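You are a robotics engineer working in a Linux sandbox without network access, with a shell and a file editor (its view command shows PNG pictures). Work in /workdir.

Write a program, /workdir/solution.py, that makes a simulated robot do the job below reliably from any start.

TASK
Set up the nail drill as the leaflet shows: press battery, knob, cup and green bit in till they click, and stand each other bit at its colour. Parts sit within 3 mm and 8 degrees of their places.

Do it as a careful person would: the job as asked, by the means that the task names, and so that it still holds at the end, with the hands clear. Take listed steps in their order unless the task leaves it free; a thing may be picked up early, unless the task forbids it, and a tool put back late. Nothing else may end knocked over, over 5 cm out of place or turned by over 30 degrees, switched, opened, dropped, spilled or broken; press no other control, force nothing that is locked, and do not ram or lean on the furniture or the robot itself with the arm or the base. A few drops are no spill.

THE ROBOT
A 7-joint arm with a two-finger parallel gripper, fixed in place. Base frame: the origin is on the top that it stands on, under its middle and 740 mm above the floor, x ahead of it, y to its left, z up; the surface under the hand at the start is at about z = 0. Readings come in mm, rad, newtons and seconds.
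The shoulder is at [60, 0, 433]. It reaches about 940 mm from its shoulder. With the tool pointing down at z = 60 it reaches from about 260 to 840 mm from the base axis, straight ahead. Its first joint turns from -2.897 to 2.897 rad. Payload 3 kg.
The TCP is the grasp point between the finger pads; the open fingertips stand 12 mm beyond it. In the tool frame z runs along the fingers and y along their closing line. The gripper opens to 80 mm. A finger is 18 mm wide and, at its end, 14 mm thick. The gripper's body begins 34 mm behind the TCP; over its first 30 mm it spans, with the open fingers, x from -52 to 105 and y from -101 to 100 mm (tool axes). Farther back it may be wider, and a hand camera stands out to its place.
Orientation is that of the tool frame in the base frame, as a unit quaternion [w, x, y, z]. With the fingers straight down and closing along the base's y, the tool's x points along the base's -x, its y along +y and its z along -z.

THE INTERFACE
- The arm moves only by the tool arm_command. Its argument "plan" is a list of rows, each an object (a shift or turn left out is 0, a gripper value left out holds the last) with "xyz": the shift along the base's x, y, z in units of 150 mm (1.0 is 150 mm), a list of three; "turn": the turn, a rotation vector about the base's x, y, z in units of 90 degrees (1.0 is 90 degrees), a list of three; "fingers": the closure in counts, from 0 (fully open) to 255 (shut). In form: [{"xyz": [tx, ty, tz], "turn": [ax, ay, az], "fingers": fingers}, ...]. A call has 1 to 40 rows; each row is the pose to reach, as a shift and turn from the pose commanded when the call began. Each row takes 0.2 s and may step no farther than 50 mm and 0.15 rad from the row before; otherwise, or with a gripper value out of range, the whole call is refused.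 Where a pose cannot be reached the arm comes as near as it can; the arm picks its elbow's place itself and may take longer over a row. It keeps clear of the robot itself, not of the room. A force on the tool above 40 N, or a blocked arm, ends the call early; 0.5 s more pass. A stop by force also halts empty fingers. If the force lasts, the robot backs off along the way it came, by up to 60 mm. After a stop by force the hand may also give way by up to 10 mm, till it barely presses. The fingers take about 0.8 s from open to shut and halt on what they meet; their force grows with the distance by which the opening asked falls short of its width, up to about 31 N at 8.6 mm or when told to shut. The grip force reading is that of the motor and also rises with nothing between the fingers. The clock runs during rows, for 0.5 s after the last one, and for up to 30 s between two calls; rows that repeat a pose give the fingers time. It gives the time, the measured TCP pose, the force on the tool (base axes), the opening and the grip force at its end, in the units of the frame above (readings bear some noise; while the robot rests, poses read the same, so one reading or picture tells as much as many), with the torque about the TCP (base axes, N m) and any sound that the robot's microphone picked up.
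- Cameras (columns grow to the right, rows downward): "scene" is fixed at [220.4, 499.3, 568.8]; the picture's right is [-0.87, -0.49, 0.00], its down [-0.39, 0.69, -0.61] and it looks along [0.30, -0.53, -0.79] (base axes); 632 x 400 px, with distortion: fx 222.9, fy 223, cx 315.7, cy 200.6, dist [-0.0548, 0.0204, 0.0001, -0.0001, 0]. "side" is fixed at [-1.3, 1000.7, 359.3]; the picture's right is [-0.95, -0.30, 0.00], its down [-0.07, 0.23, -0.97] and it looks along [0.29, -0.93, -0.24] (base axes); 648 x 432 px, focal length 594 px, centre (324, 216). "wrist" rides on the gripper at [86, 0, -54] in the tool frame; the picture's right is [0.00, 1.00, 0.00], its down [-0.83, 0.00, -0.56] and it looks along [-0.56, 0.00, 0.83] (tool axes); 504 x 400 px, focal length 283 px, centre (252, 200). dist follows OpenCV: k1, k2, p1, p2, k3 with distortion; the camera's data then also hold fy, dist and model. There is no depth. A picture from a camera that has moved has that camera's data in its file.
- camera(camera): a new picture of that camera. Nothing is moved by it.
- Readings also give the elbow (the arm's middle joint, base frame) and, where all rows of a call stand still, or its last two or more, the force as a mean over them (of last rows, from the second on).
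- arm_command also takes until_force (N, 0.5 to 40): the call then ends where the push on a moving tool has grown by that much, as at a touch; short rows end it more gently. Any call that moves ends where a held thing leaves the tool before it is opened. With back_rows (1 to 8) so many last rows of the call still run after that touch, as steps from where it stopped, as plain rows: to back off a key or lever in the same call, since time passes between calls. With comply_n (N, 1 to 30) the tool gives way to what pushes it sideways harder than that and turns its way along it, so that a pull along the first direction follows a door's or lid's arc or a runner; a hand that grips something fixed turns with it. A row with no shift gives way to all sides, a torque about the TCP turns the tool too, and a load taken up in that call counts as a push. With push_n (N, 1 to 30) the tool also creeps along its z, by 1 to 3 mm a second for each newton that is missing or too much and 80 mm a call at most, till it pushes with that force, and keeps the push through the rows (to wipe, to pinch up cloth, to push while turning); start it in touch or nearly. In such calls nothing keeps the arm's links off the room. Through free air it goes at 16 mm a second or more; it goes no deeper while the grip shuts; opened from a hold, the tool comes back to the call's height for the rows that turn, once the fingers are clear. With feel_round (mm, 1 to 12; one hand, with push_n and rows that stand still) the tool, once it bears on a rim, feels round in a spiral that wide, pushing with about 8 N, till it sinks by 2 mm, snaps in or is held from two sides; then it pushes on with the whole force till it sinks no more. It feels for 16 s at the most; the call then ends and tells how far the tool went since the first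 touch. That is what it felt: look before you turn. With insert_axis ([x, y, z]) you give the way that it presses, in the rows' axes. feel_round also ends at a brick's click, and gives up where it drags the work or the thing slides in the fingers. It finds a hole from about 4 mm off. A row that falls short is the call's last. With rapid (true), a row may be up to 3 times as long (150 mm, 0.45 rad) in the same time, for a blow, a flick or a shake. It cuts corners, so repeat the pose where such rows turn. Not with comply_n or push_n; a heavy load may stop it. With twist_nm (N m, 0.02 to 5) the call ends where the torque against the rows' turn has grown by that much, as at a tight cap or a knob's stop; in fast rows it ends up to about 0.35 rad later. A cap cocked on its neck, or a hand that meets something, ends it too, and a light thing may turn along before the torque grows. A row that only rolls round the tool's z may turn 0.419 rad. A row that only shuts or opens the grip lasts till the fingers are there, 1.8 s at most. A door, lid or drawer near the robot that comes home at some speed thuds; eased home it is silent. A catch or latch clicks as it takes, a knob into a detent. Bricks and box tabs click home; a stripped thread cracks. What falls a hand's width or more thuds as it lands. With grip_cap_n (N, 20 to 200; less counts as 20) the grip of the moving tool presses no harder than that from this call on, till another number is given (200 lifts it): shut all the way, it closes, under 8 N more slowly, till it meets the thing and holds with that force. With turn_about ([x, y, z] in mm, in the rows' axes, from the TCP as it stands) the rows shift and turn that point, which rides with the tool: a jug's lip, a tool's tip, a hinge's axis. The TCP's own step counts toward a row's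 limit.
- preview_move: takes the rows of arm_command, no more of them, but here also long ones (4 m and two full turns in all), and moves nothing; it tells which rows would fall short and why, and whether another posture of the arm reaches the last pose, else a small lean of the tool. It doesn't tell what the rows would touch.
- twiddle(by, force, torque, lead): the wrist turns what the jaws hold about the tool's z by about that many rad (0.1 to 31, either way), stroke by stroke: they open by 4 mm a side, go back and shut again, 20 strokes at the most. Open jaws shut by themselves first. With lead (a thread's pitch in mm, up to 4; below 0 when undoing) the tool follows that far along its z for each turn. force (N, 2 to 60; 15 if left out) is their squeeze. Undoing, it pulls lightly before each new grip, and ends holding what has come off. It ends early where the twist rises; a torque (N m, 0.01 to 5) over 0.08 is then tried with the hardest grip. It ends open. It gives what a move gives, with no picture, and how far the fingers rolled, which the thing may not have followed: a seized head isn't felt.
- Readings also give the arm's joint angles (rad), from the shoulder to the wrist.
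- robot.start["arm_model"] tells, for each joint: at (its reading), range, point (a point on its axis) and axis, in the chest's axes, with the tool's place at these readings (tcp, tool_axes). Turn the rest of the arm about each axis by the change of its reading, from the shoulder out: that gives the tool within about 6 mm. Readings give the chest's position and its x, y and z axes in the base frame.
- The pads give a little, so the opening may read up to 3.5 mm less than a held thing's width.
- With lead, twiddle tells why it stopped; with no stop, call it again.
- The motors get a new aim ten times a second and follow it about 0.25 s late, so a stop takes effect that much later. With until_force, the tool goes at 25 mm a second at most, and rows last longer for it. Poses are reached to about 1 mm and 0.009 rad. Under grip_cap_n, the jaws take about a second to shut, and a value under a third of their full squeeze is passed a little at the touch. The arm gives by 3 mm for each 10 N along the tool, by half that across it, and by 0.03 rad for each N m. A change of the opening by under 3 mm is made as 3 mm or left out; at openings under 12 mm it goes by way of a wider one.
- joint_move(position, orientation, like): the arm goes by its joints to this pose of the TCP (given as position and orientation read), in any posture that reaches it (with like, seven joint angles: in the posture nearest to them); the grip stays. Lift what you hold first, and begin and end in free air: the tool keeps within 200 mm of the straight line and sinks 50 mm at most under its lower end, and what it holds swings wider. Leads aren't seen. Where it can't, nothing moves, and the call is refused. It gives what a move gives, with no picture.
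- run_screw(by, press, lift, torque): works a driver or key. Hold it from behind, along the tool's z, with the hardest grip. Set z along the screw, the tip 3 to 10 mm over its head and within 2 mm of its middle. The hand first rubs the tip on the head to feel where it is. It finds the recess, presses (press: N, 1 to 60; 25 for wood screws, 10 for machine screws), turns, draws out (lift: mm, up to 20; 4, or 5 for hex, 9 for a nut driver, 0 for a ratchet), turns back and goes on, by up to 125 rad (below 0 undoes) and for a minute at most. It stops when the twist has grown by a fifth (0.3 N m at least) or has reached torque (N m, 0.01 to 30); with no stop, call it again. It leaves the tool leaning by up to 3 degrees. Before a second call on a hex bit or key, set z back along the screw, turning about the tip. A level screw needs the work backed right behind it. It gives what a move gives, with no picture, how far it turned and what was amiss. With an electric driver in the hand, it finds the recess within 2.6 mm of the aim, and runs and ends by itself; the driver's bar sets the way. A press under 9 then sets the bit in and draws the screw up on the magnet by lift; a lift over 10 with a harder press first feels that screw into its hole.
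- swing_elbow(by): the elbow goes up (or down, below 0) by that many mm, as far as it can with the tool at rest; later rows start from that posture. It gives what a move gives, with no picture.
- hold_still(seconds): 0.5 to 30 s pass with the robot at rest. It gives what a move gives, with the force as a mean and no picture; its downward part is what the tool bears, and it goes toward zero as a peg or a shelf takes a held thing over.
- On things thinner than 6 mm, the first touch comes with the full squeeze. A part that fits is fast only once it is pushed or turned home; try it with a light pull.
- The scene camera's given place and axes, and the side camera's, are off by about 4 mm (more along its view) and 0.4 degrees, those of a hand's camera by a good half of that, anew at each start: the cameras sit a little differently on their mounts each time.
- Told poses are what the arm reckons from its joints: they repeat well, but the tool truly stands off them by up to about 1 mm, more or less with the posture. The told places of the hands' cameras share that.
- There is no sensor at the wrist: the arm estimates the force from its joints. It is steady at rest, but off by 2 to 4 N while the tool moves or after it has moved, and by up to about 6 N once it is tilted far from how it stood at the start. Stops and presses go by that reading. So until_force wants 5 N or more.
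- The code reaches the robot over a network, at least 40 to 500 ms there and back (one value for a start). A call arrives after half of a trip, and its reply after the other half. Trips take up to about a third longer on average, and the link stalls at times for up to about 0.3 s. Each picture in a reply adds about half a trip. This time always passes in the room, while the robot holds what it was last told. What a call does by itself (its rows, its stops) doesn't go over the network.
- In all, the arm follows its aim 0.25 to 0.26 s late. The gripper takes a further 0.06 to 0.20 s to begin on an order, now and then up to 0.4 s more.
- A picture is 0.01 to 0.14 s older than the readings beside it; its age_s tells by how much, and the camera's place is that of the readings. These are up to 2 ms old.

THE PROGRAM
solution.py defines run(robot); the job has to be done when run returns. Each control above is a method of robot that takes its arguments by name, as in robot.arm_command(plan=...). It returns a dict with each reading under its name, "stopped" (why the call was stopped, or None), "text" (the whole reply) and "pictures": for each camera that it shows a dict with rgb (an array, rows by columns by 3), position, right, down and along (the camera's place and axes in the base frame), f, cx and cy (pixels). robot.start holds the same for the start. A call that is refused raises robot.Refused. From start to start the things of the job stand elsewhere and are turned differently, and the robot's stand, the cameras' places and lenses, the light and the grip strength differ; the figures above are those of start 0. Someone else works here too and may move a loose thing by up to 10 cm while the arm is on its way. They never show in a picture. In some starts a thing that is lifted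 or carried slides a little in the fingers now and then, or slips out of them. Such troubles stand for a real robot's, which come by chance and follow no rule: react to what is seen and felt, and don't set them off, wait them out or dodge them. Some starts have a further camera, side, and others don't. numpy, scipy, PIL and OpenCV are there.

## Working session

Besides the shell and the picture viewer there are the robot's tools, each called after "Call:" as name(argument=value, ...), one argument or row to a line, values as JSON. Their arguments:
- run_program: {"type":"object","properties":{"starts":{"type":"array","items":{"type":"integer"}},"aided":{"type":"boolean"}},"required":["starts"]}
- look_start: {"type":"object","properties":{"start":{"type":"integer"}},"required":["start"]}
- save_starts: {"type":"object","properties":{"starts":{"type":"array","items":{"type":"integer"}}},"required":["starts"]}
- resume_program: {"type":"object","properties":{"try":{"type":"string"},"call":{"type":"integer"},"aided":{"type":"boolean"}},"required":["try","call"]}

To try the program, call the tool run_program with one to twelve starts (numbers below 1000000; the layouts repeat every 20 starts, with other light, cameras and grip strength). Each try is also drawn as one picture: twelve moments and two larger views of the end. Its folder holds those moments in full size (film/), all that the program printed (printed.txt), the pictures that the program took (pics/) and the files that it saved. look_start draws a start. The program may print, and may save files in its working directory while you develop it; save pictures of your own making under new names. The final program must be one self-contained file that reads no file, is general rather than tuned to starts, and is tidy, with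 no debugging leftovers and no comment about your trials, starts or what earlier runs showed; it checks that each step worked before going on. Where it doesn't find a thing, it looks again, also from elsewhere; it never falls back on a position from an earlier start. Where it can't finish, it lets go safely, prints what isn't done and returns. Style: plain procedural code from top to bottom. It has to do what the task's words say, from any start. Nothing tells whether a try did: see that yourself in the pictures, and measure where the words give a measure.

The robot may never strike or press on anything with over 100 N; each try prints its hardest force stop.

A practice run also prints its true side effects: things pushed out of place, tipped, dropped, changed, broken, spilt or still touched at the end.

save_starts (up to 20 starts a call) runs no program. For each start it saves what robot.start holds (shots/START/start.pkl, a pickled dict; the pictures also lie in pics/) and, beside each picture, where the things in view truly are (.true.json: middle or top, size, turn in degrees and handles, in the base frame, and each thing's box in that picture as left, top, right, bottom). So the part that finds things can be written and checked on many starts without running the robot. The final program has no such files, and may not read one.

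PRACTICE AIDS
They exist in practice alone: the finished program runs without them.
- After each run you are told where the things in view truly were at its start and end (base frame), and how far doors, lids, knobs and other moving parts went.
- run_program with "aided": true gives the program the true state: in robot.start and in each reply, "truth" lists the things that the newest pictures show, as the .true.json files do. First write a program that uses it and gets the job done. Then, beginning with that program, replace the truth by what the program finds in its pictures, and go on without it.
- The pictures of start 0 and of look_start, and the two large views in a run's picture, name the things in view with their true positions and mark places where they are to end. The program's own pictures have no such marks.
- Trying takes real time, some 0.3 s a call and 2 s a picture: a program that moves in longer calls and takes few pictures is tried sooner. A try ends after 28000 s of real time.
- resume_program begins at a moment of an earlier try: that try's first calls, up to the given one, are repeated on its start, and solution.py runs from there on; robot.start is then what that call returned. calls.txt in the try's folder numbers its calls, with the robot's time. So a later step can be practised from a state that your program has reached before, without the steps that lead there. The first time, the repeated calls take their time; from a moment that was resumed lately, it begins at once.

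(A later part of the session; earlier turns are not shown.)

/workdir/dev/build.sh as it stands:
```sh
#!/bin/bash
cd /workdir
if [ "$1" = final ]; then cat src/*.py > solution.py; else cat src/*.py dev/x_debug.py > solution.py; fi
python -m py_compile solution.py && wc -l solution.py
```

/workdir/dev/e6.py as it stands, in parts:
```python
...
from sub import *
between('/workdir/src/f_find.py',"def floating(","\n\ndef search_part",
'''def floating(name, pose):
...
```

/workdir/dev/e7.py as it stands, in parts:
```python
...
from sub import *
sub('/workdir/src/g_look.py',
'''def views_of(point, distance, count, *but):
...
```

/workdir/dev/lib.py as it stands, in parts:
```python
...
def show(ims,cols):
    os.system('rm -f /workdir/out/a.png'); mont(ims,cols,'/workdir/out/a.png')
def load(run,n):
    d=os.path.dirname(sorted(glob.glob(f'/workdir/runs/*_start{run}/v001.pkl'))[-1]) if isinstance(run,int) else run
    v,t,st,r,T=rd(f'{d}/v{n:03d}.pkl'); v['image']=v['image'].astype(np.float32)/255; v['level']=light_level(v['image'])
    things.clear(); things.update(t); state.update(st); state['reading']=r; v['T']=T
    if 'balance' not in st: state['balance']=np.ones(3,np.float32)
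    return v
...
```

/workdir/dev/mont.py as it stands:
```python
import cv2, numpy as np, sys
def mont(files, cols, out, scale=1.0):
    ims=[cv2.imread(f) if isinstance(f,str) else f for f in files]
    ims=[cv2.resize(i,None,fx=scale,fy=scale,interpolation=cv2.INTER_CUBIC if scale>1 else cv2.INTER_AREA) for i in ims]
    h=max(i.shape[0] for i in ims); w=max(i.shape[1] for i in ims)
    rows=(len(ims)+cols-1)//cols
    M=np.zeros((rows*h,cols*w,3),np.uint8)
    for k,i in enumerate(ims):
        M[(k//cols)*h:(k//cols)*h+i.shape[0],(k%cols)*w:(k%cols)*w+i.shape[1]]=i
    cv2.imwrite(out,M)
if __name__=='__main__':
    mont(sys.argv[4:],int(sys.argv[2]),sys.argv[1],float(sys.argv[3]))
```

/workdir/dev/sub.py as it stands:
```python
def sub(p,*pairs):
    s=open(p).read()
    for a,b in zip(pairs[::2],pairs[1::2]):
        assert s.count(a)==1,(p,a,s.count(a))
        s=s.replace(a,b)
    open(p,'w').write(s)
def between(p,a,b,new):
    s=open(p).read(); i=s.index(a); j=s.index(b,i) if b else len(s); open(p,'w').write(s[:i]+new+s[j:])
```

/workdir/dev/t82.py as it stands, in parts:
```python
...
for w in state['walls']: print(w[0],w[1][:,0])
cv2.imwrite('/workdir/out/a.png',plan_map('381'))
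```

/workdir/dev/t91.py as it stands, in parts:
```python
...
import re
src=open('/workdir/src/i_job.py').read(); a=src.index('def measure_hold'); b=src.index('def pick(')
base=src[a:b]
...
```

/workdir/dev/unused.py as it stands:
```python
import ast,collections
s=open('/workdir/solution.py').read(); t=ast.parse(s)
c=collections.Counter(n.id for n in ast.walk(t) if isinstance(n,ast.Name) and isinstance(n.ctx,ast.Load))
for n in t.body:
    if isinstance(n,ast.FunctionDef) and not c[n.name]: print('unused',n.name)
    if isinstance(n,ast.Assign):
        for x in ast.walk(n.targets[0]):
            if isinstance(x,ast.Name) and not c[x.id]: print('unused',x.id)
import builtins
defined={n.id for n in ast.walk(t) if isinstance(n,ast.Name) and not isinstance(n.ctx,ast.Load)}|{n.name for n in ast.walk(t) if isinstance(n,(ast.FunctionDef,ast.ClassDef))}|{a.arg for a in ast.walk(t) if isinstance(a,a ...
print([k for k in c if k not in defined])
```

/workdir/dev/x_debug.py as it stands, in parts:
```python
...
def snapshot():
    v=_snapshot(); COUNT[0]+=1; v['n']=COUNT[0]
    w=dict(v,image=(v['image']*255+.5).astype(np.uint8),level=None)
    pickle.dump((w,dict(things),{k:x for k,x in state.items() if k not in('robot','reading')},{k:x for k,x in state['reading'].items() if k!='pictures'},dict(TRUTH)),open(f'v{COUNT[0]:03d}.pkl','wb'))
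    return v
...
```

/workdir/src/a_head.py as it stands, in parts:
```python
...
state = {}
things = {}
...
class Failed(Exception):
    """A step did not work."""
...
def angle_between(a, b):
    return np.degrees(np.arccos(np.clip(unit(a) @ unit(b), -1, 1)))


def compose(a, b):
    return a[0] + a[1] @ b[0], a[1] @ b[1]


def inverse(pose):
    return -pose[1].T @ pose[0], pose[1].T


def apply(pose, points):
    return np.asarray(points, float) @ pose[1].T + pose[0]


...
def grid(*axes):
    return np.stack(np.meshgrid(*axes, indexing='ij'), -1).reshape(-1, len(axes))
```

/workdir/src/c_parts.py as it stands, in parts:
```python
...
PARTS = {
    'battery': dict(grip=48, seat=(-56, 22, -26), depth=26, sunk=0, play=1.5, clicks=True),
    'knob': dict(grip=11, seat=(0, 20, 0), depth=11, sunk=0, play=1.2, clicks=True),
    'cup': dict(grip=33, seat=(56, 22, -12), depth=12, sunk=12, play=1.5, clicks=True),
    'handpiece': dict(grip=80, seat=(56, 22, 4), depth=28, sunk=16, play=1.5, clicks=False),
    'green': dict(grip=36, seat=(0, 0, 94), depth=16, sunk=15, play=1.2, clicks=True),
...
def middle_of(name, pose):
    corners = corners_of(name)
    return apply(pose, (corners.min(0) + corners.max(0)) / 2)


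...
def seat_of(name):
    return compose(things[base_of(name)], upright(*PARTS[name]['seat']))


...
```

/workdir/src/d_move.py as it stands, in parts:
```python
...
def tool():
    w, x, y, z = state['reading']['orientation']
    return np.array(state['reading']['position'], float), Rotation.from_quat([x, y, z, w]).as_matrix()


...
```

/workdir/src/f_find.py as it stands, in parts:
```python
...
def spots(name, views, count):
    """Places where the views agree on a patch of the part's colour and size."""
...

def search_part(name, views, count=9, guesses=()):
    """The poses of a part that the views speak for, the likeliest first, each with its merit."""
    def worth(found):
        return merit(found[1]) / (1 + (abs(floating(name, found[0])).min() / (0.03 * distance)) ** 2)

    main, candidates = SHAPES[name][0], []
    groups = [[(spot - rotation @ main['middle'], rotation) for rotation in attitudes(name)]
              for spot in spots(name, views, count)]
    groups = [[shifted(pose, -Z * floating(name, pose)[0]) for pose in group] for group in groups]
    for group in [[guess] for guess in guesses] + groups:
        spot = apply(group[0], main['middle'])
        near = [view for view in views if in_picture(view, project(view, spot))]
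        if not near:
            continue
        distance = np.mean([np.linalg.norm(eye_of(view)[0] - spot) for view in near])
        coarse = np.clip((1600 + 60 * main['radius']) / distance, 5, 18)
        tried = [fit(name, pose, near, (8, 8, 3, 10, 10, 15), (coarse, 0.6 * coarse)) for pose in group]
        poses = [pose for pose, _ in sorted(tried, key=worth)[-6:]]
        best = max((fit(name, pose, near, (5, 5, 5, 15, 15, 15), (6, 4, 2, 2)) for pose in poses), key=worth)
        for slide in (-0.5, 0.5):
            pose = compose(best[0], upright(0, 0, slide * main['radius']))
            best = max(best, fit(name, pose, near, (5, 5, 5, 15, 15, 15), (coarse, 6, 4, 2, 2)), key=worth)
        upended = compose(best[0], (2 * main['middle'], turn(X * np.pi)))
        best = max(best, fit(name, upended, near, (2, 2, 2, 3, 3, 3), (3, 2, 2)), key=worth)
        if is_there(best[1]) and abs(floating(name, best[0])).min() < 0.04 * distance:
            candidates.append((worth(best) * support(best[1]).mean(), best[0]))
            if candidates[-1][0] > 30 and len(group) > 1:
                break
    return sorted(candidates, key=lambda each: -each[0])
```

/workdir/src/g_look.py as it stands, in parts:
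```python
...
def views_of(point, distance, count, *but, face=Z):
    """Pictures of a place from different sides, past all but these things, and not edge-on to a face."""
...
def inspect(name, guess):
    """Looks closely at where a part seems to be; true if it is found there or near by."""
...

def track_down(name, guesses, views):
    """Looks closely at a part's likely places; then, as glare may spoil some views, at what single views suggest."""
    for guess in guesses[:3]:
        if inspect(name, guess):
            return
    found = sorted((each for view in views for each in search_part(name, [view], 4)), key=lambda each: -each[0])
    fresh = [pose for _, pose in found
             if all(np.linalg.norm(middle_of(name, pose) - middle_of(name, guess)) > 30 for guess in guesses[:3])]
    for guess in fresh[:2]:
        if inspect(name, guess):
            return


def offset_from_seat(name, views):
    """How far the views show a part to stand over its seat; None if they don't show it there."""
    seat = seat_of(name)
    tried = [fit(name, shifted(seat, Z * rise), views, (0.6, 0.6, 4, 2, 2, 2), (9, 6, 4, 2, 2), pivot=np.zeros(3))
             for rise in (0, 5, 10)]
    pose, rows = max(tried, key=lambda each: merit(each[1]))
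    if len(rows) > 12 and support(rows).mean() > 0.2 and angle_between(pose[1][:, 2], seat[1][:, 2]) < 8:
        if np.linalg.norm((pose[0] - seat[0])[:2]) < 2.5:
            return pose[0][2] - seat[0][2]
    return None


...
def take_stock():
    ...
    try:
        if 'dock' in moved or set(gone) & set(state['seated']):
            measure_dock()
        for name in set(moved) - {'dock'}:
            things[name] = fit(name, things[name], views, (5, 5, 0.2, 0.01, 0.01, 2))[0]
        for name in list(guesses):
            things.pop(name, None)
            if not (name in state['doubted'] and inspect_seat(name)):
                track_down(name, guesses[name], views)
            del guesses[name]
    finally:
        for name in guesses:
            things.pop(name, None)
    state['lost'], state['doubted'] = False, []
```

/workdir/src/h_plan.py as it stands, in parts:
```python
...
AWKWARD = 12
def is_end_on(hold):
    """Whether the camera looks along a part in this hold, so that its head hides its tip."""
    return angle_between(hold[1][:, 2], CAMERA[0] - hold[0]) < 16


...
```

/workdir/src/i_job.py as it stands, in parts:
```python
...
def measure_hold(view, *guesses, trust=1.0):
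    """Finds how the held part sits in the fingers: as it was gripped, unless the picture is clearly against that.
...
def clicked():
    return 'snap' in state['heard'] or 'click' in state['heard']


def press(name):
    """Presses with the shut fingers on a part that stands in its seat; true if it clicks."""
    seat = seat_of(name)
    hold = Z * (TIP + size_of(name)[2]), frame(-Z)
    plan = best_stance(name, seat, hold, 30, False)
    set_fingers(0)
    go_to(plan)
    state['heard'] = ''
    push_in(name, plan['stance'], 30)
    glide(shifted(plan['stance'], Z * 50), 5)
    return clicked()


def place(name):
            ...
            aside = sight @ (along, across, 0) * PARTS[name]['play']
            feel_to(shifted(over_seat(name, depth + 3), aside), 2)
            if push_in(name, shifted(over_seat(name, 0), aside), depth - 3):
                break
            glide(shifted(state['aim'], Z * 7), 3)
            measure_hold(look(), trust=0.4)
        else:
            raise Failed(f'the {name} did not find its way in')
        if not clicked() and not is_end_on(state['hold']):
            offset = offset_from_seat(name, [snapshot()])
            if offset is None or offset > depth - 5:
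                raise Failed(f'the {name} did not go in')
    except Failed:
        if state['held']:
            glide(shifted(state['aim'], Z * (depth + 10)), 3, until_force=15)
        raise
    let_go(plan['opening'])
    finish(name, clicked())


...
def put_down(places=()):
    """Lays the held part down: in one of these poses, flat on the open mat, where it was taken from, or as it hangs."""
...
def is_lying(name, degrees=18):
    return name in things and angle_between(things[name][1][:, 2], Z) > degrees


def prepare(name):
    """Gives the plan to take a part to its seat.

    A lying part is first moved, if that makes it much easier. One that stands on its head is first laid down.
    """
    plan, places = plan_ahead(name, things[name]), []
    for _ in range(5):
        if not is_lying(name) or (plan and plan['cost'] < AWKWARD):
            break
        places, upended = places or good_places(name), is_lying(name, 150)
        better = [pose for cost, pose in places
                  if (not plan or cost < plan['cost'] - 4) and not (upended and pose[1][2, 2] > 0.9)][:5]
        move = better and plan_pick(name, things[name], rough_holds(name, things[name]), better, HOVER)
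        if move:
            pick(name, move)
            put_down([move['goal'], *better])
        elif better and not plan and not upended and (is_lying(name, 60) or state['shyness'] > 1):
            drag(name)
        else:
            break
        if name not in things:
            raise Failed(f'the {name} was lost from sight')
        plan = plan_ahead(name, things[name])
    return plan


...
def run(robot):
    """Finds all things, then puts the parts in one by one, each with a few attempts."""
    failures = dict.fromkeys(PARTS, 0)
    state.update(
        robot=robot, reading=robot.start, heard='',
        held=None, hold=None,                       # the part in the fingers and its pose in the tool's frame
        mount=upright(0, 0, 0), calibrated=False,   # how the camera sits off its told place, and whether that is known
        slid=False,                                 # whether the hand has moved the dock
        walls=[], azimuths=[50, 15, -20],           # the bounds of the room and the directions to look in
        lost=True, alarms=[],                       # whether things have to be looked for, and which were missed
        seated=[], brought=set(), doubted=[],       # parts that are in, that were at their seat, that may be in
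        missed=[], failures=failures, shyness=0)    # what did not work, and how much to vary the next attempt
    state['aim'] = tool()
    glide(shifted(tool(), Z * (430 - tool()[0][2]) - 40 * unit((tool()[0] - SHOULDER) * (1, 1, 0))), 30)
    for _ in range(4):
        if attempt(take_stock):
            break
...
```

```bash
cd /workdir; cat > dev/e1.py <<'E'
from sub import *
J='/workdir/src/i_job.py'
sub(J,"""        if not clicked() and not is_end_on(state['hold']):
            offset = offset_from_seat(name, [snapshot()])
            if offset is None or offset > depth - 5:
                raise Failed(f'the {name} did not go in')
""","""        if not clicked() and not is_end_on(state['hold']) and not has_entered(name, snapshot()):
            raise Failed(f'the {name} did not go in')
""",
"""def press(name):
""",'''def has_entered(name, view):
    """Whether a view shows the held part to stand in its seat, if only part of the way."""
    offset = offset_from_seat(name, [view])
    if offset is None or offset > PARTS[name]['depth'] - 5:
        return False
    if not PARTS[name]['clicks']:
        return True
    measure_hold(view, trust=0.4)
    position, rotation = compose(inverse(seat_of(name)), compose(tool(), state['hold']))
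    return np.linalg.norm(position[:2]) < 4 and angle_between(rotation[:, 2], Z) < 12


def press(name):
''',
"""        if not is_lying(name) or (plan and plan['cost'] < AWKWARD):
            break
""","""        bearable = AWKWARD + 5 * max(state['moved'].count(name) - state['failures'][name], 0)
        if not is_lying(name) or (plan and plan['cost'] < bearable):
            break
""",
"""            put_down([move['goal'], *better])
""","""            put_down([move['goal'], *better])
            state['moved'].append(name)
""",
"""        slid=False,                                 # whether the hand has moved the dock
""","""        slid=False, moved=[],                       # whether the hand has moved the dock, and which parts it has
""")
F='/workdir/src/f_find.py'
sub(F,"""def search_part(name, views, count=9, guesses=()):
""","""def search_part(name, views, count=9, guesses=(), places=()):
""","""              for spot in spots(name, views, count)]
""","""              for spot in (*spots(name, views, count), *places)]
""")
G='/workdir/src/g_look.py'
between(G,"def track_down(","def offset_from_seat",'''def leads(name, guesses, views):
    """Where to look for a part: at its likely places; then, as glare may spoil some views, where single ones suggest.

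    The knob's colour does not stand out from the dock's, so it is at last looked for all over that.
    """
    yield from guesses[:3]
    found = sorted((each for view in views for each in search_part(name, [view], 4)), key=lambda each: -each[0])
    tried = [middle_of(name, guess) for guess in guesses[:3]]
    yield from [pose for _, pose in found if all(np.linalg.norm(middle_of(name, pose) - at) > 30 for at in tried)][:2]
    if name == 'knob':
        places = apply(things['dock'], grid(np.linspace(-75, 75, 7), np.linspace(-44, 44, 5), [10]))
        near = views_of(things['dock'][0], 170, 3, 'dock')
        yield from [pose for _, pose in search_part(name, near, 1, places=places)[:2]]


''')
sub(G,"""                track_down(name, guesses[name], views)
""","""                any(inspect(name, lead) for lead in leads(name, guesses[name], views))
""")
E
cd dev; python e1.py; cd ..; awk 'length>120' src/*.py; grep -n "track_down" src/*.py dev/x_debug.py; grep -n "leads(" -B3 -A3 src/g_look.py | tail -12
```

```text
146:def leads(name, guesses, views):
147-    """Where to look for a part: at its likely places; then, as glare may spoil some views, where single ones suggest.
148-
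149-    The knob's colour does not stand out from the dock's, so it is at last looked for all over that.
--
226-        for name in list(guesses):
227-            things.pop(name, None)
228-            if not (name in state['doubted'] and inspect_seat(name)):
229:                any(inspect(name, lead) for lead in leads(name, guesses[name], views))
230-            del guesses[name]
231-    finally:
232-        for name in guesses:
```

```bash
cd /workdir; cat > dev/e2.py <<'E'
from sub import *
sub('/workdir/src/g_look.py',"""                any(inspect(name, lead) for lead in leads(name, guesses[name], views))
""","""                for lead in leads(name, guesses[name], views):
                    if inspect(name, lead):
                        break
""")
E
cd dev; python e2.py; cd ..; for f in runs/0{3,4}*/log.txt; do grep -A1 "push_in \(knob\|cup\|battery\|green\) .* True" $f | grep -v "^--" | paste - - | grep -v "snap\|click" | grep offset_from | sed "s|^|$f |" | cut -c1-260; done
```

```text
runs/034_start357/log.txt 1355s push_in green v158 c699 cpu0 True left [ 0.3 -0.3 -6.4] F [2.7, 2.5, 12.1] 	1355s offset_from_seat green v159 c700 cpu0 0.6421982479463395 err [-0.1 -0.5 -0.3] tilt 1:1
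runs/044_start393/log.txt 576s push_in knob v57 c335 cpu0 True left [ 2.8  1.7 -6.5] F [6.4, 2.7, 35.2] 	576s offset_from_seat knob v58 c336 cpu0 -0.5132715077780929 err [-10.2  -7.3  -6.2] tilt 0:29
```

```bash
cd /workdir; cat > dev/t2.py <<'E'
from lib import *
for d,n,name in (('034_start357',159,'green'),('044_start393',58,'knob')):
    v=load('/workdir/runs/'+d,n); print(d,has_entered(name,v), compose(inverse(seat_of(name)),compose(tool(),state['hold']))[0])
E
cd dev; python t2.py; cd ..; dev/build.sh final; python dev/unused.py; awk 'length>120' src/*.py; cat src/b_arm.py | head -100
```

```text
034_start357 True [0.35 0.93 1.77]
044_start393 False [-5.5   4.23  5.39]
1863 solution.py
unused run
['np', 'ConvexHull', 'cv2', 'Rotation', 'trouble']

# ---------------------------------------------------------------- the arm and its room

SHOULDER = np.array([60.0, 0, 433])
JOINT_AXES = (2, 1, 2, 1, 2, 1, 2)
JOINT_STEPS = np.array([[0, 0, 0], [0, 0, 0], [0, 0, 316], [82.5, 0, 0], [-82.5, 0, 384],
                        [0, 0, 0], [-88, 0, 207]])
JOINT_LOW = np.array([-2.86, -1.72, -2.86, 0.11, -2.86, -0.57, -3.64])
JOINT_HIGH = np.array([2.86, 1.72, 2.86, 3.03, 2.86, 3.12, 2.07])
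# Balls (x, y, z, radius) that cover the links, in the frame of the joint that carries them.
LINK_BALLS = {
    2: [(0, 0, -80, 65), (82, 45, 0, 65)],
    3: [(0, -45, 0, 65), (-80, 0, 90, 65)],
    4: [(0, 0, -220, 65), (0, 50, -165, 52), (0, 80, -115, 42), (0, 85, -65, 45), (0, 65, 0, 62)],
    5: [(0, 0, 0, 56), (-45, 0, 0, 56), (-88, 0, -40, 52), (-88, 0, 5, 52), (-88, 0, 45, 50)]}
SHOULDER_BALLS = [(0, 80, 0), (0, -80, 0), (0, 0, 0), (0, 0, -120), (0, 0, -200)]
CAMERA = (np.array([86.0, 0, -54]), frame([-0.5614, 0, 0.8275], Y))
TIP = 12.0


def block(pose, size, rounded=False):
    """An obstacle: a box, or a cylinder along its z."""
    return pose[0], pose[1], np.asarray(size, float) / 2, rounded


def upright(x, y, z, yaw=0.0):
    return np.array([x, y, z], float), turn(Z * yaw)


TABLE = block(upright(0, 0, -500), (4000, 4000, 1000))
LOW_AIR = block(upright(0, 0, -440), (4000, 4000, 1000))
# The robot's plate and its pole, then its pedestal and its fixed links.
STAND = [block(upright(-25, 42, 85), (346, 346, 30)), block(upright(-165, 165, 600), (90, 90, 1000), True),
         block(upright(0, 0, 35), (280, 280, 70), True), block(upright(0, 0, 160), (200, 190, 120)),
         block(upright(60, 0, 300), (160, 160, 400), True), block(upright(60, 0, 433), (250, 250, 130), True)]


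def shell(low, high, step):
    """Points on the faces of a box."""
    points = grid(*[np.linspace(a, b, int(np.ceil((b - a) / step)) + 1) for a, b in zip(low, high)])
    return points[((points == low) | (points == high)).any(1)]


FINGER_POINTS = np.vstack([shell((-9, 0, -5), (9, 14, TIP), 6)] + [
    grid([-10, 0, 10], [y - 10, y], [z]) for y, z in ((18, -11), (23, -17), (27, -23), (27, -29))])
CAMERA_POINTS = apply(CAMERA, shell((-17, -11, -26), (17, 11, 0), 14))
BODY_POINTS = np.vstack([
    shell((-20, -100, -70), (20, 100, -34), 15), shell((-31, -103, -128), (31, 103, -85), 30),
    shell((-52, -17, -80), (-28, 17, -46), 18), grid([-50, -25], [-90, -60], [-135, -105]),
    np.linspace((35, 0, -82), (80, 0, -60), 5), CAMERA_POINTS])


def finger_points(opening):
    finger = FINGER_POINTS + Y * opening / 2
    return np.vstack([finger, finger * (1, -1, 1)])


def distance_to(obstacle, points):
    centre, rotation, half, rounded = obstacle
    local = abs((points - centre) @ rotation)
    if rounded:
        local, half = np.stack([np.hypot(local[..., 0], local[..., 1]), local[..., 2]], -1), half[1:]
    local = local - half
    return np.sqrt((np.maximum(local, 0) ** 2).sum(-1)) + np.minimum(local.max(-1), 0)


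def clearance(points, margins, obstacles):
    """For each set of points (sets by points by 3), the least spare distance to the obstacles, 40 at most."""
    spare = np.full(len(points), 40.0)
    middle = (points.max(1) + points.min(1)) / 2
    reach = np.linalg.norm(points.max(1) - middle, axis=1) + np.max(margins) + 40
    for obstacle in obstacles:
        near = np.flatnonzero((spare > -3) & (distance_to(obstacle, middle) < reach))
        if len(near):
            spare[near] = np.minimum(spare[near], (distance_to(obstacle, points[near]) - margins).min(1))
    return spare


def spin(axis, angles):
    """Rotations about the y (1) or z (2) axis."""
    i, j = (axis + 1) % 3, (axis + 2) % 3
    rotation = np.zeros(np.shape(angles) + (3, 3))
    rotation[..., axis, axis] = 1
    rotation[..., i, i] = rotation[..., j, j] = np.cos(angles)
    rotation[..., j, i] = np.sin(angles)
    rotation[..., i, j] = -np.sin(angles)
    return rotation


def link_frames(joints):
    """The frames of the seven joints for many postures; the last one is the tool's."""
    position, rotation, frames = np.tile(SHOULDER, (len(joints), 1)), np.eye(3), []
    for k in range(7):
        position = position + rotation @ JOINT_STEPS[k]
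        rotation = rotation @ spin(JOINT_AXES[k], joints[:, k])
        frames.append((position, rotation))
    return frames


def carried(frames, points):
```

Call:
run_program(
  starts=[400,401,402,403,404,405,406,407,408,409],
)

```text
start 400: the program ran to its end; ended at 1073 s after 697 calls; force stops 0; side effects: none; picture: runs/045_start400/film.png
truly, at the start (base frame, mm): nail drill dock middle [327.0, 165.0, 26.0], turned 162.0 degrees; drill handpiece middle [303.0, 368.0, 59.0], turned 82.0 degrees; polishing bit middle [310.0, -129.0, 28.0], turned 100.0 degrees; polishing bit middle [334.0, -42.0, 29.0], turned 100.0 degrees; polishing bit middle [257.0, -56.0, 27.0], turned 100.0 degrees; drill battery pack middle [195.0, 454.0, 49.0], turned -78.0 degrees; speed knob middle [209.0, 376.0, 29.0], turned 82.0 degrees; handpiece cup middle [485.0, 463.0, 15.0], turned 63.0 degrees; polishing bit middle [226.0, -143.0, 30.0], turned 100.0 degrees; nail drill leaflet middle [554.0, 199.0, 133.0], turned -90.0 degrees
truly, at the end (base frame, mm): nail drill dock middle [327.0, 165.0, 26.0], turned 162.0 degrees; drill handpiece middle [267.0, 161.0, 99.0], turned 125.0 degrees; polishing bit middle [383.0, 184.0, 45.0], turned -81.0 degrees; polishing bit middle [353.0, 194.0, 46.0], turned 93.0 degrees; polishing bit middle [324.0, 204.0, 46.0], turned 126.0 degrees; polishing bit middle [293.0, 214.0, 44.0], turned 132.0 degrees; drill battery pack middle [375.0, 127.0, 43.0], turned 163.0 degrees; speed knob middle [321.0, 146.0, 49.0], turned -104.0 degrees; handpiece cup middle [267.0, 161.0, 50.0], turned -68.0 degrees; polishing bit middle [267.0, 161.0, 163.0], turned 169.0 degrees; nail drill leaflet middle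 [554.0, 199.0, 133.0], turned -90.0 degrees; nail drill parts board middle [263.0, -96.0, 10.0], turned -80.0 degrees
The nail drill is set up.

start 401: the program ran to its end; ended at 1719 s after 942 calls; force stops 0; side effects: none; picture: runs/045_start401/film.png
truly, at the start (base frame, mm): nail drill dock middle [371.0, -43.0, 26.0], turned 145.0 degrees; drill handpiece middle [558.0, 81.0, 59.0], turned 42.0 degrees; polishing bit middle [216.0, -249.0, 28.0], turned 47.0 degrees; polishing bit middle [240.0, -72.0, 7.0], turned 84.0 degrees; polishing bit middle [299.0, -216.0, 29.0], turned 47.0 degrees; polishing bit middle [242.0, -162.0, 27.0], turned 47.0 degrees; drill battery pack middle [531.0, 218.0, 49.0], turned -118.0 degrees; speed knob middle [492.0, 149.0, 29.0], turned 42.0 degrees; handpiece cup middle [611.0, 135.0, 30.0], turned 42.0 degrees; polishing bit middle [154.0, -189.0, 30.0], turned 47.0 degrees; nail drill parts board middle [545.0, 149.0, 10.0], turned -138.0 degrees; nail drill leaflet middle [630.0, -172.0, 133.0], turned -132.0 degrees
truly, at the end (base frame, mm): nail drill dock middle [370.0, -43.0, 26.0], turned 145.0 degrees; drill handpiece middle [312.0, -29.0, 99.0], turned -46.0 degrees; polishing bit middle [430.0, -41.0, 45.0], turned -78.0 degrees; polishing bit middle [404.0, -23.0, 46.0], turned -120.0 degrees; polishing bit middle [378.0, -5.0, 46.0], turned 91.0 degrees; polishing bit middle [352.0, 15.0, 44.0], turned -137.0 degrees; drill battery pack middle [404.0, -93.0, 44.0], turned -35.0 degrees; speed knob middle [359.0, -59.0, 49.0], turned 34.0 degrees; handpiece cup middle [312.0, -29.0, 50.0], turned -66.0 degrees; polishing bit middle [312.0, -29.0, 163.0], turned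 148.0 degrees
Trouble: the battery slipped out of the fingers.
Trouble: the hand cannot get at the battery.
Trouble: the battery slipped out of the fingers.
Trouble: the battery is not where it was.
Trouble: the green is not where it was.
The nail drill is set up.

start 402: the program ran to its end; ended at 2592 s after 1265 calls; force stops 0; side effects: none; picture: runs/045_start402/film.png
truly, at the start (base frame, mm): nail drill dock middle [312.0, 194.0, 26.0], turned 147.0 degrees; drill handpiece middle [321.0, 390.0, 59.0], turned 87.0 degrees; polishing bit middle [314.0, -135.0, 28.0], turned 91.0 degrees; polishing bit middle [192.0, -57.0, 29.0], turned 91.0 degrees; polishing bit middle [351.0, -53.0, 29.0], turned 91.0 degrees; polishing bit middle [285.0, 23.0, 5.0], turned -87.0 degrees; drill battery pack middle [205.0, 467.0, 49.0], turned -73.0 degrees; speed knob middle [226.0, 390.0, 29.0], turned 87.0 degrees; handpiece cup middle [321.0, 465.0, 30.0], turned 87.0 degrees; polishing bit middle [229.0, -136.0, 30.0], turned 91.0 degrees; nail drill leaflet middle [576.0, 179.0, 133.0], turned -90.0 degrees; nail drill parts board middle [273.0, -95.0, 10.0], turned -89.0 degrees
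truly, at the end (base frame, mm): nail drill dock middle [312.0, 194.0, 26.0], turned 147.0 degrees; drill handpiece middle [252.0, 206.0, 99.0], turned -67.0 degrees; polishing bit middle [371.0, 199.0, 45.0], turned -155.0 degrees; polishing bit middle [345.0, 216.0, 46.0], turned 45.0 degrees; polishing bit middle [317.0, 233.0, 46.0], turned 32.0 degrees; polishing bit middle [328.0, 113.0, 5.0], turned -137.0 degrees; drill battery pack middle [347.0, 145.0, 43.0], turned 147.0 degrees; speed knob middle [301.0, 177.0, 49.0], turned -141.0 degrees; handpiece cup middle [253.0, 206.0, 50.0], turned 119.0 degrees; polishing bit middle [252.0, 206.0, 163.0], turned 162.0 degrees; nail drill leaflet middle [576.0, 179.0, 133.0], turned -90.0 degrees; nail drill parts board middle [273.0, -95.0, 10.0], turned -89.0 degrees
Trouble: the black slipped out of the fingers.
Trouble: the camera could not get near.
Trouble: the blue slipped out of the fingers.
Trouble: the arm found no way.
Trouble: the black or its place was not found.
Trouble: the black or its place was not found.
Trouble: the black or its place was not found.
Trouble: the camera could not get near.
Trouble: the black or its place was not found.
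Trouble: the black or its place was not found.
Not done: black

start 403: the program ran to its end; ended at 1241 s after 693 calls; force stops 0; side effects: none; picture: runs/045_start403/film.png
truly, at the start (base frame, mm): nail drill dock middle [335.0, 217.0, 26.0], turned 8.0 degrees; drill handpiece middle [331.0, 461.0, 59.0], turned 84.0 degrees; polishing bit middle [290.0, -12.0, 28.0], turned 90.0 degrees; polishing bit middle [170.0, 69.0, 29.0], turned 90.0 degrees; polishing bit middle [329.0, 69.0, 29.0], turned 90.0 degrees; polishing bit middle [250.0, 69.0, 27.0], turned 90.0 degrees; drill battery pack middle [220.0, 543.0, 49.0], turned -76.0 degrees; speed knob middle [236.0, 466.0, 29.0], turned 84.0 degrees; handpiece cup middle [415.0, 542.0, 21.0], turned 3.0 degrees; polishing bit middle [205.0, -11.0, 30.0], turned 90.0 degrees; nail drill parts board middle [275.0, 502.0, 10.0], turned -96.0 degrees; nail drill leaflet middle [579.0, 242.0, 133.0], turned -89.0 degrees
truly, at the end (base frame, mm): nail drill dock middle [334.0, 217.0, 26.0], turned 8.0 degrees; drill handpiece middle [387.0, 247.0, 99.0], turned 127.0 degrees; polishing bit middle [292.0, 175.0, 45.0], turned 49.0 degrees; polishing bit middle [324.0, 179.0, 46.0], turned -111.0 degrees; polishing bit middle [356.0, 184.0, 46.0], turned 125.0 degrees; polishing bit middle [387.0, 188.0, 44.0], turned 70.0 degrees; drill battery pack middle [276.0, 231.0, 44.0], turned 8.0 degrees; speed knob middle [332.0, 237.0, 49.0], turned -51.0 degrees; handpiece cup middle [387.0, 247.0, 50.0], turned 69.0 degrees; polishing bit middle [387.0, 247.0, 163.0], turned 115.0 degrees; nail drill parts board middle [250.0, 29.0, 10.0], turned -90.0 degrees; nail drill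 leaflet middle [579.0, 242.0, 133.0], turned -89.0 degrees
The nail drill is set up.

start 404: the program ran to its end; ended at 892 s after 646 calls; force stops 0; side effects: none; picture: runs/045_start404/film.png
truly, at the start (base frame, mm): nail drill dock middle [336.0, 193.0, 26.0], turned -15.0 degrees; drill handpiece middle [310.0, 383.0, 59.0], turned 90.0 degrees; polishing bit middle [294.0, -126.0, 28.0], turned 90.0 degrees; polishing bit middle [173.0, -46.0, 29.0], turned 91.0 degrees; polishing bit middle [331.0, -45.0, 29.0], turned 91.0 degrees; polishing bit middle [253.0, -45.0, 27.0], turned 91.0 degrees; drill battery pack middle [190.0, 453.0, 49.0], turned -70.0 degrees; speed knob middle [215.0, 378.0, 29.0], turned 90.0 degrees; handpiece cup middle [430.0, 431.0, 15.0], turned 83.0 degrees; polishing bit middle [208.0, -126.0, 30.0], turned 91.0 degrees; nail drill parts board middle [250.0, 418.0, 10.0], turned -90.0 degrees; nail drill leaflet middle [560.0, 172.0, 133.0], turned -90.0 degrees
truly, at the end (base frame, mm): nail drill dock middle [337.0, 193.0, 26.0], turned -15.0 degrees; drill handpiece middle [397.0, 200.0, 99.0], turned -72.0 degrees; polishing bit middle [280.0, 171.0, 45.0], turned -104.0 degrees; polishing bit middle [312.0, 163.0, 46.0], turned 10.0 degrees; polishing bit middle [343.0, 154.0, 46.0], turned -155.0 degrees; polishing bit middle [373.0, 146.0, 44.0], turned 39.0 degrees; drill battery pack middle [289.0, 229.0, 44.0], turned 164.0 degrees; speed knob middle [342.0, 213.0, 49.0], turned -91.0 degrees; handpiece cup middle [396.0, 200.0, 50.0], turned 119.0 degrees; polishing bit middle [397.0, 200.0, 163.0], turned 154.0 degrees; nail drill leaflet middle [560.0, 172.0, 133.0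], turned -90.0 degrees; nail drill parts board middle [253.0, -87.0, 10.0], turned -90.0 degrees
The nail drill is set up.

start 405: the program ran to its end; ended at 994 s after 634 calls; force stops 0; side effects: none; picture: runs/045_start405/film.png
truly, at the start (base frame, mm): nail drill dock middle [315.0, 203.0, 26.0], turned -43.0 degrees; drill handpiece middle [340.0, 383.0, 59.0], turned 90.0 degrees; polishing bit middle [320.0, -114.0, 28.0], turned 95.0 degrees; polishing bit middle [194.0, -44.0, 29.0], turned 95.0 degrees; polishing bit middle [352.0, -30.0, 29.0], turned 95.0 degrees; polishing bit middle [273.0, -37.0, 27.0], turned 95.0 degrees; drill battery pack middle [220.0, 453.0, 49.0], turned -70.0 degrees; speed knob middle [245.0, 378.0, 29.0], turned 90.0 degrees; handpiece cup middle [427.0, 398.0, 15.0], turned 76.0 degrees; polishing bit middle [235.0, -120.0, 30.0], turned 95.0 degrees; nail drill leaflet middle [556.0, 45.0, 133.0], turned -97.0 degrees; nail drill parts board middle [280.0, 418.0, 10.0], turned -90.0 degrees
truly, at the end (base frame, mm): nail drill dock middle [315.0, 203.0, 26.0], turned -43.0 degrees; drill handpiece middle [370.0, 181.0, 99.0], turned -144.0 degrees; polishing bit middle [255.0, 209.0, 45.0], turned -164.0 degrees; polishing bit middle [278.0, 188.0, 46.0], turned -159.0 degrees; polishing bit middle [302.0, 166.0, 46.0], turned -114.0 degrees; polishing bit middle [326.0, 144.0, 44.0], turned -7.0 degrees; drill battery pack middle [289.0, 257.0, 44.0], turned 137.0 degrees; speed knob middle [328.0, 218.0, 49.0], turned -88.0 degrees; handpiece cup middle [371.0, 182.0, 50.0], turned 77.0 degrees; polishing bit middle [370.0, 181.0, 163.0], turned 172.0 degrees; nail drill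 leaflet middle [556.0, 45.0, 133.0], turned -97.0 degrees; nail drill parts board middle [277.0, -77.0, 10.0], turned -85.0 degrees
The nail drill is set up.

start 406: the program ran to its end; ended at 1063 s after 591 calls; force stops 0; side effects: none; picture: runs/045_start406/film.png
truly, at the start (base frame, mm): nail drill dock middle [312.0, 123.0, 26.0], turned 156.0 degrees; drill handpiece middle [312.0, 319.0, 59.0], turned 92.0 degrees; polishing bit middle [312.0, -173.0, 28.0], turned 100.0 degrees; polishing bit middle [179.0, -114.0, 29.0], turned 100.0 degrees; polishing bit middle [336.0, -87.0, 29.0], turned 100.0 degrees; polishing bit middle [258.0, -100.0, 27.0], turned 100.0 degrees; drill battery pack middle [189.0, 384.0, 49.0], turned -68.0 degrees; speed knob middle [217.0, 310.0, 29.0], turned 92.0 degrees; handpiece cup middle [411.0, 422.0, 15.0], turned -75.0 degrees; polishing bit middle [228.0, -187.0, 30.0], turned 100.0 degrees; nail drill leaflet middle [545.0, 114.0, 133.0], turned -84.0 degrees; nail drill parts board middle [265.0, -140.0, 10.0], turned -80.0 degrees
truly, at the end (base frame, mm): nail drill dock middle [312.0, 123.0, 26.0], turned 156.0 degrees; drill handpiece middle [252.0, 126.0, 99.0], turned -174.0 degrees; polishing bit middle [370.0, 137.0, 45.0], turned 146.0 degrees; polishing bit middle [341.0, 149.0, 46.0], turned 136.0 degrees; polishing bit middle [312.0, 163.0, 46.0], turned 102.0 degrees; polishing bit middle [283.0, 176.0, 44.0], turned -142.0 degrees; drill battery pack middle [354.0, 81.0, 43.0], turned -24.0 degrees; speed knob middle [304.0, 105.0, 49.0], turned 71.0 degrees; handpiece cup middle [252.0, 126.0, 50.0], turned -29.0 degrees; polishing bit middle [252.0, 126.0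, 163.0], turned -152.0 degrees; nail drill leaflet middle [545.0, 114.0, 133.0], turned -84.0 degrees
The nail drill is set up.

start 407: the program ran to its end; ended at 1117 s after 668 calls; force stops 0; side effects: none; picture: runs/045_start407/film.png
truly, at the start (base frame, mm): nail drill dock middle [291.0, 168.0, 26.0], turned -69.0 degrees; drill handpiece middle [316.0, 388.0, 59.0], turned 101.0 degrees; polishing bit middle [313.0, -132.0, 28.0], turned 92.0 degrees; polishing bit middle [189.0, -56.0, 29.0], turned 92.0 degrees; polishing bit middle [348.0, -49.0, 29.0], turned 92.0 degrees; polishing bit middle [221.0, 21.0, 5.0], turned -120.0 degrees; drill battery pack middle [185.0, 435.0, 49.0], turned -59.0 degrees; speed knob middle [224.0, 366.0, 29.0], turned 101.0 degrees; handpiece cup middle [415.0, 456.0, 15.0], turned 96.0 degrees; polishing bit middle [228.0, -134.0, 30.0], turned 92.0 degrees; nail drill leaflet middle [565.0, 142.0, 133.0], turned -89.0 degrees; nail drill parts board middle [251.0, 412.0, 10.0], turned -79.0 degrees
truly, at the end (base frame, mm): nail drill dock middle [291.0, 167.0, 26.0], turned -69.0 degrees; drill handpiece middle [332.0, 123.0, 99.0], turned 64.0 degrees; polishing bit middle [240.0, 199.0, 45.0], turned -48.0 degrees; polishing bit middle [252.0, 169.0, 46.0], turned -122.0 degrees; polishing bit middle [263.0, 140.0, 46.0], turned -34.0 degrees; polishing bit middle [275.0, 110.0, 44.0], turned 31.0 degrees; drill battery pack middle [291.0, 228.0, 44.0], turned -69.0 degrees; speed knob middle [310.0, 175.0, 49.0], turned 97.0 degrees; handpiece cup middle [332.0, 123.0, 50.0], turned -58.0 degrees; polishing bit middle [332.0, 123.0, 163.0], turned 102.0 degrees; nail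 drill leaflet middle [565.0, 142.0, 133.0], turned -89.0 degrees; nail drill parts board middle [271.0, -92.0, 10.0], turned -88.0 degrees
The nail drill is set up.

start 408: the program ran to its end; ended at 1120 s after 664 calls; force stops 0; side effects: none; picture: runs/045_start408/film.png
truly, at the start (base frame, mm): nail drill dock middle [318.0, 162.0, 26.0], turned 87.0 degrees; drill handpiece middle [317.0, 367.0, 59.0], turned 97.0 degrees; polishing bit middle [310.0, -135.0, 28.0], turned 95.0 degrees; polishing bit middle [183.0, -64.0, 29.0], turned 95.0 degrees; polishing bit middle [341.0, -51.0, 29.0], turned 95.0 degrees; polishing bit middle [268.0, 27.0, 4.0], turned 139.0 degrees; drill battery pack middle [190.0, 422.0, 49.0], turned -63.0 degrees; speed knob middle [224.0, 351.0, 29.0], turned 97.0 degrees; handpiece cup middle [304.0, 441.0, 30.0], turned 97.0 degrees; polishing bit middle [224.0, -141.0, 30.0], turned 95.0 degrees; nail drill leaflet middle [569.0, 76.0, 133.0], turned -91.0 degrees; nail drill parts board middle [254.0, 395.0, 10.0], turned -83.0 degrees
truly, at the end (base frame, mm): nail drill dock middle [318.0, 162.0, 26.0], turned 87.0 degrees; drill handpiece middle [298.0, 220.0, 99.0], turned 83.0 degrees; polishing bit middle [352.0, 113.0, 45.0], turned 160.0 degrees; polishing bit middle [353.0, 144.0, 46.0], turned 54.0 degrees; polishing bit middle [355.0, 177.0, 46.0], turned 90.0 degrees; polishing bit middle [356.0, 208.0, 44.0], turned -14.0 degrees; drill battery pack middle [293.0, 107.0, 44.0], turned -93.0 degrees; speed knob middle [298.0, 163.0, 49.0], turned -32.0 degrees; handpiece cup middle [298.0, 219.0, 50.0], turned -75.0 degrees; polishing bit middle [298.0, 220.0, 163.0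], turned 113.0 degrees; nail drill leaflet middle [569.0, 76.0, 133.0], turned -91.0 degrees; nail drill parts board middle [266.0, -97.0, 10.0], turned -85.0 degrees
The nail drill is set up.

start 409: the program ran to its end; ended at 1452 s after 808 calls; force stops 0; side effects: none; picture: runs/045_start409/film.png
truly, at the start (base frame, mm): nail drill dock middle [384.0, -48.0, 26.0], turned -52.0 degrees; drill handpiece middle [564.0, 120.0, 59.0], turned 54.0 degrees; polishing bit middle [190.0, -239.0, 28.0], turned 47.0 degrees; polishing bit middle [157.0, -98.0, 29.0], turned 47.0 degrees; polishing bit middle [274.0, -205.0, 29.0], turned 47.0 degrees; polishing bit middle [318.0, -120.0, 5.0], turned -102.0 degrees; drill battery pack middle [508.0, 247.0, 49.0], turned -106.0 degrees; speed knob middle [484.0, 172.0, 29.0], turned 54.0 degrees; handpiece cup middle [676.0, 110.0, 17.0], turned -110.0 degrees; polishing bit middle [128.0, -180.0, 30.0], turned 47.0 degrees; nail drill leaflet middle [646.0, -122.0, 133.0], turned -128.0 degrees; nail drill parts board middle [188.0, -181.0, 10.0], turned -133.0 degrees
truly, at the end (base frame, mm): nail drill dock middle [460.0, -12.0, 26.0], turned -49.0 degrees; drill handpiece middle [514.0, -40.0, 99.0], turned 13.0 degrees; polishing bit middle [402.0, 1.0, 45.0], turned -153.0 degrees; polishing bit middle [422.0, -24.0, 46.0], turned 149.0 degrees; polishing bit middle [443.0, -48.0, 46.0], turned 84.0 degrees; polishing bit middle [464.0, -72.0, 44.0], turned 121.0 degrees; drill battery pack middle [441.0, 45.0, 44.0], turned -49.0 degrees; speed knob middle [475.0, 1.0, 49.0], turned -131.0 degrees; handpiece cup middle [513.0, -40.0, 50.0], turned -146.0 degrees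; polishing bit middle [514.0, -40.0, 163.0], turned 140.0 degrees
Trouble: the dock is not where it was.
Trouble: the cup is not where it was.
The nail drill is set up.
```

```bash
cd /workdir; ls runs/045_start402 runs/045_start402/film; ls runs/045_start402/pics | wc -l; ls runs/045_start402/pics | head -5; head -c 600 runs/045_start402/calls.txt; cat runs/045_start402/printed.txt | head -30
```

```text
runs/045_start402:
calls.txt
film
film.png
pics
printed.txt
solution.py

runs/045_start402/film:
00_0s.png
01_80s.png
02_133s.png
03_252s.png
04_392s.png
05_602s.png
06_927s.png
07_1150s.png
08_1437s.png
09_1766s.png
10_2179s.png
11_2592s.png
536
000_scene.json
000_scene.png
000_side.json
000_side.png
000_wrist.json
1 1.9 s arm_command
2 4.1 s joint_move
3 4.3 s camera
4 6.4 s joint_move
5 6.7 s camera
6 8.8 s joint_move
7 9.0 s camera
8 11.7 s joint_move
9 12.9 s joint_move
10 13.2 s camera
11 15.7 s joint_move
12 17.9 s joint_move
13 19.9 s joint_move
14 22.1 s joint_move
15 22.4 s camera
16 55.1 s joint_move
17 55.4 s camera
18 58.0 s joint_move
19 60.0 s joint_move
20 60.3 s camera
21 62.6 s joint_move
22 62.9 s camera
23 66.3 s joint_move
24 68.3 s joint_move
25 68.6 s camera
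26 71.0 s joint_move
27 72.9 s joint_move
28 74.8 s joint_move
29 75.1 s camera
30 77.8 s joint_move
31 80.0 s joint_move
32 8Trouble: the black slipped out of the fingers.
Trouble: the camera could not get near.
Trouble: the blue slipped out of the fingers.
Trouble: the arm found no way.
Trouble: the black or its place was not found.
Trouble: the black or its place was not found.
Trouble: the black or its place was not found.
Trouble: the camera could not get near.
Trouble: the black or its place was not found.
Trouble: the black or its place was not found.
Not done: black
```

View /workdir/runs/045_start402/film.png

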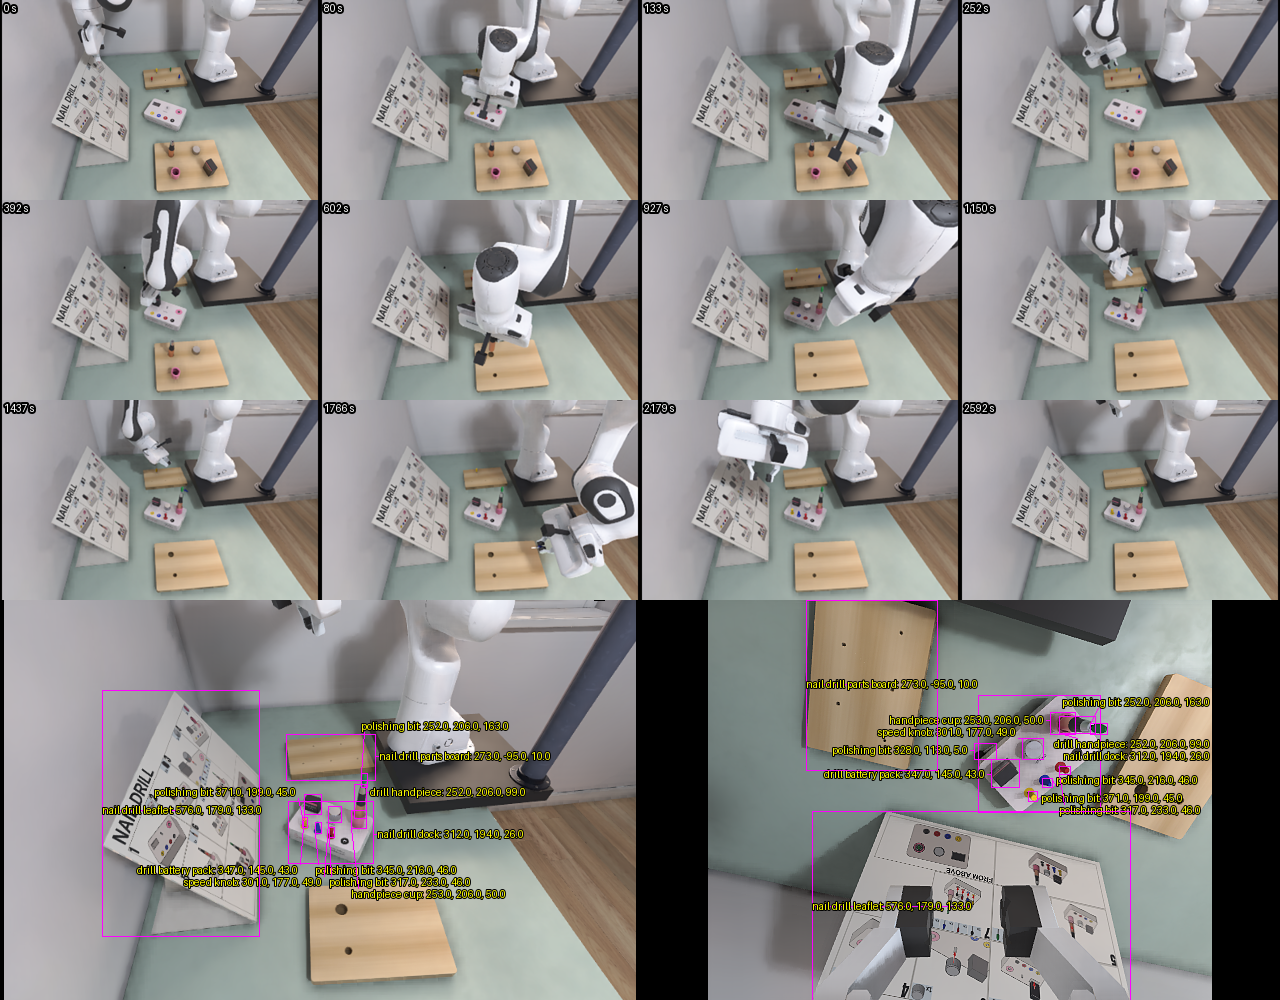

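```bash
cd /workdir; ls runs/045_start402/pics | sed -n '7,12p;530,540p'; cat runs/045_start402/pics/010_wrist.json 2>/dev/null | head -40; cat dev/mont.py
```

```text
003_wrist.json
003_wrist.png
006_wrist.json
006_wrist.png
008_wrist.json
008_wrist.png
980_wrist.png
982_wrist.json
982_wrist.png
987_wrist.json
987_wrist.png
998_wrist.json
998_wrist.png
import cv2, numpy as np, sys
def mont(files, cols, out, scale=1.0):
    ims=[cv2.imread(f) if isinstance(f,str) else f for f in files]
    ims=[cv2.resize(i,None,fx=scale,fy=scale,interpolation=cv2.INTER_CUBIC if scale>1 else cv2.INTER_AREA) for i in ims]
    h=max(i.shape[0] for i in ims); w=max(i.shape[1] for i in ims)
    rows=(len(ims)+cols-1)//cols
    M=np.zeros((rows*h,cols*w,3),np.uint8)
    for k,i in enumerate(ims):
        M[(k//cols)*h:(k//cols)*h+i.shape[0],(k%cols)*w:(k%cols)*w+i.shape[1]]=i
    cv2.imwrite(out,M)
if __name__=='__main__':
    mont(sys.argv[4:],int(sys.argv[2]),sys.argv[1],float(sys.argv[3]))
```

```bash
cd /workdir; cat > dev/pics.py <<'E'
# pics.py RUNDIR t0 t1 [step] [scale] : montage of the program's own pictures between two times
import sys,glob,os,cv2; sys.path.insert(0,'/workdir/dev')
from mont import mont
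d=sys.argv[1]; t0,t1=map(float,sys.argv[2:4]); step=int(sys.argv[4]) if len(sys.argv)>4 else 1; sc=float(sys.argv[5]) if len(sys.argv)>5 else .45
calls=[l.split() for l in open(d+'/calls.txt')]
cams=[(int(c[0]),float(c[1])) for c in calls if c[3]=='camera']
fs=sorted(glob.glob(d+'/pics/*_wrist.png'),key=lambda f:int(os.path.basename(f).split('_')[0]))
print(len(cams),len(fs)); print([os.path.basename(f)[:4] for f in fs[:12]],cams[:12])
E
python dev/pics.py runs/045_start402 0 0; cat runs/045_start402/pics/006_wrist.json | head -c 700
```

```text
265 266
['000_', '003_', '006_', '008_', '012_', '018_', '021_', '024_', '027_', '031_', '036_', '040_'] [(3, 4.3), (5, 6.7), (7, 9.0), (10, 13.2), (15, 22.4), (17, 55.4), (20, 60.3), (22, 62.9), (25, 68.6), (29, 75.1), (32, 80.3), (35, 85.8)]
{"position": [268.3, 55.7, 489.6], "right": [-0.2596, 0.9657, 0.0036], "down": [0.9171, 0.2454, 0.3141], "along": [0.3024, 0.0848, -0.9494], "f": 282.9, "cx": 252.0, "cy": 200.0, "age_s": 0.095}
```

```bash
cd /workdir; cat > dev/pics.py <<'E'
# pics.py RUNDIR t0 t1 [step] [scale] [cols]: montage of the program's own pictures between two times
import sys,glob,os,cv2; sys.path.insert(0,'/workdir/dev')
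from mont import mont
def listing(d):
    calls=[l.split() for l in open(d+'/calls.txt')]
    cams=[(int(c[0]),float(c[1])) for c in calls if c[3]=='camera']
    fs=sorted(glob.glob(d+'/pics/*_wrist.png'),key=lambda f:int(os.path.basename(f).split('_')[0]))[1:]
    return [(k+1,c,t,f) for k,((c,t),f) in enumerate(zip(cams,fs))]
if __name__=='__main__':
    d=sys.argv[1]; t0,t1=map(float,sys.argv[2:4]); a=sys.argv[4:]+[None]*3; step=int(a[0] or 1); sc=float(a[1] or .45); cols=int(a[2] or 7)
    ims=[]
    for k,c,t,f in [x for x in listing(d) if t0<=x[2]<=t1][::step]:
        im=cv2.imread(f); cv2.putText(im,f'{k} c{c} {t:.0f}s',(4,30),0,1,(0,0,255),2); ims.append(im)
    os.system('rm -f /workdir/out/a.png'); mont(ims,cols,'/workdir/out/a.png',sc); print(len(ims))
E
python dev/pics.py runs/045_start402 1150 1700 1 0.4 8
```

```text
34
```

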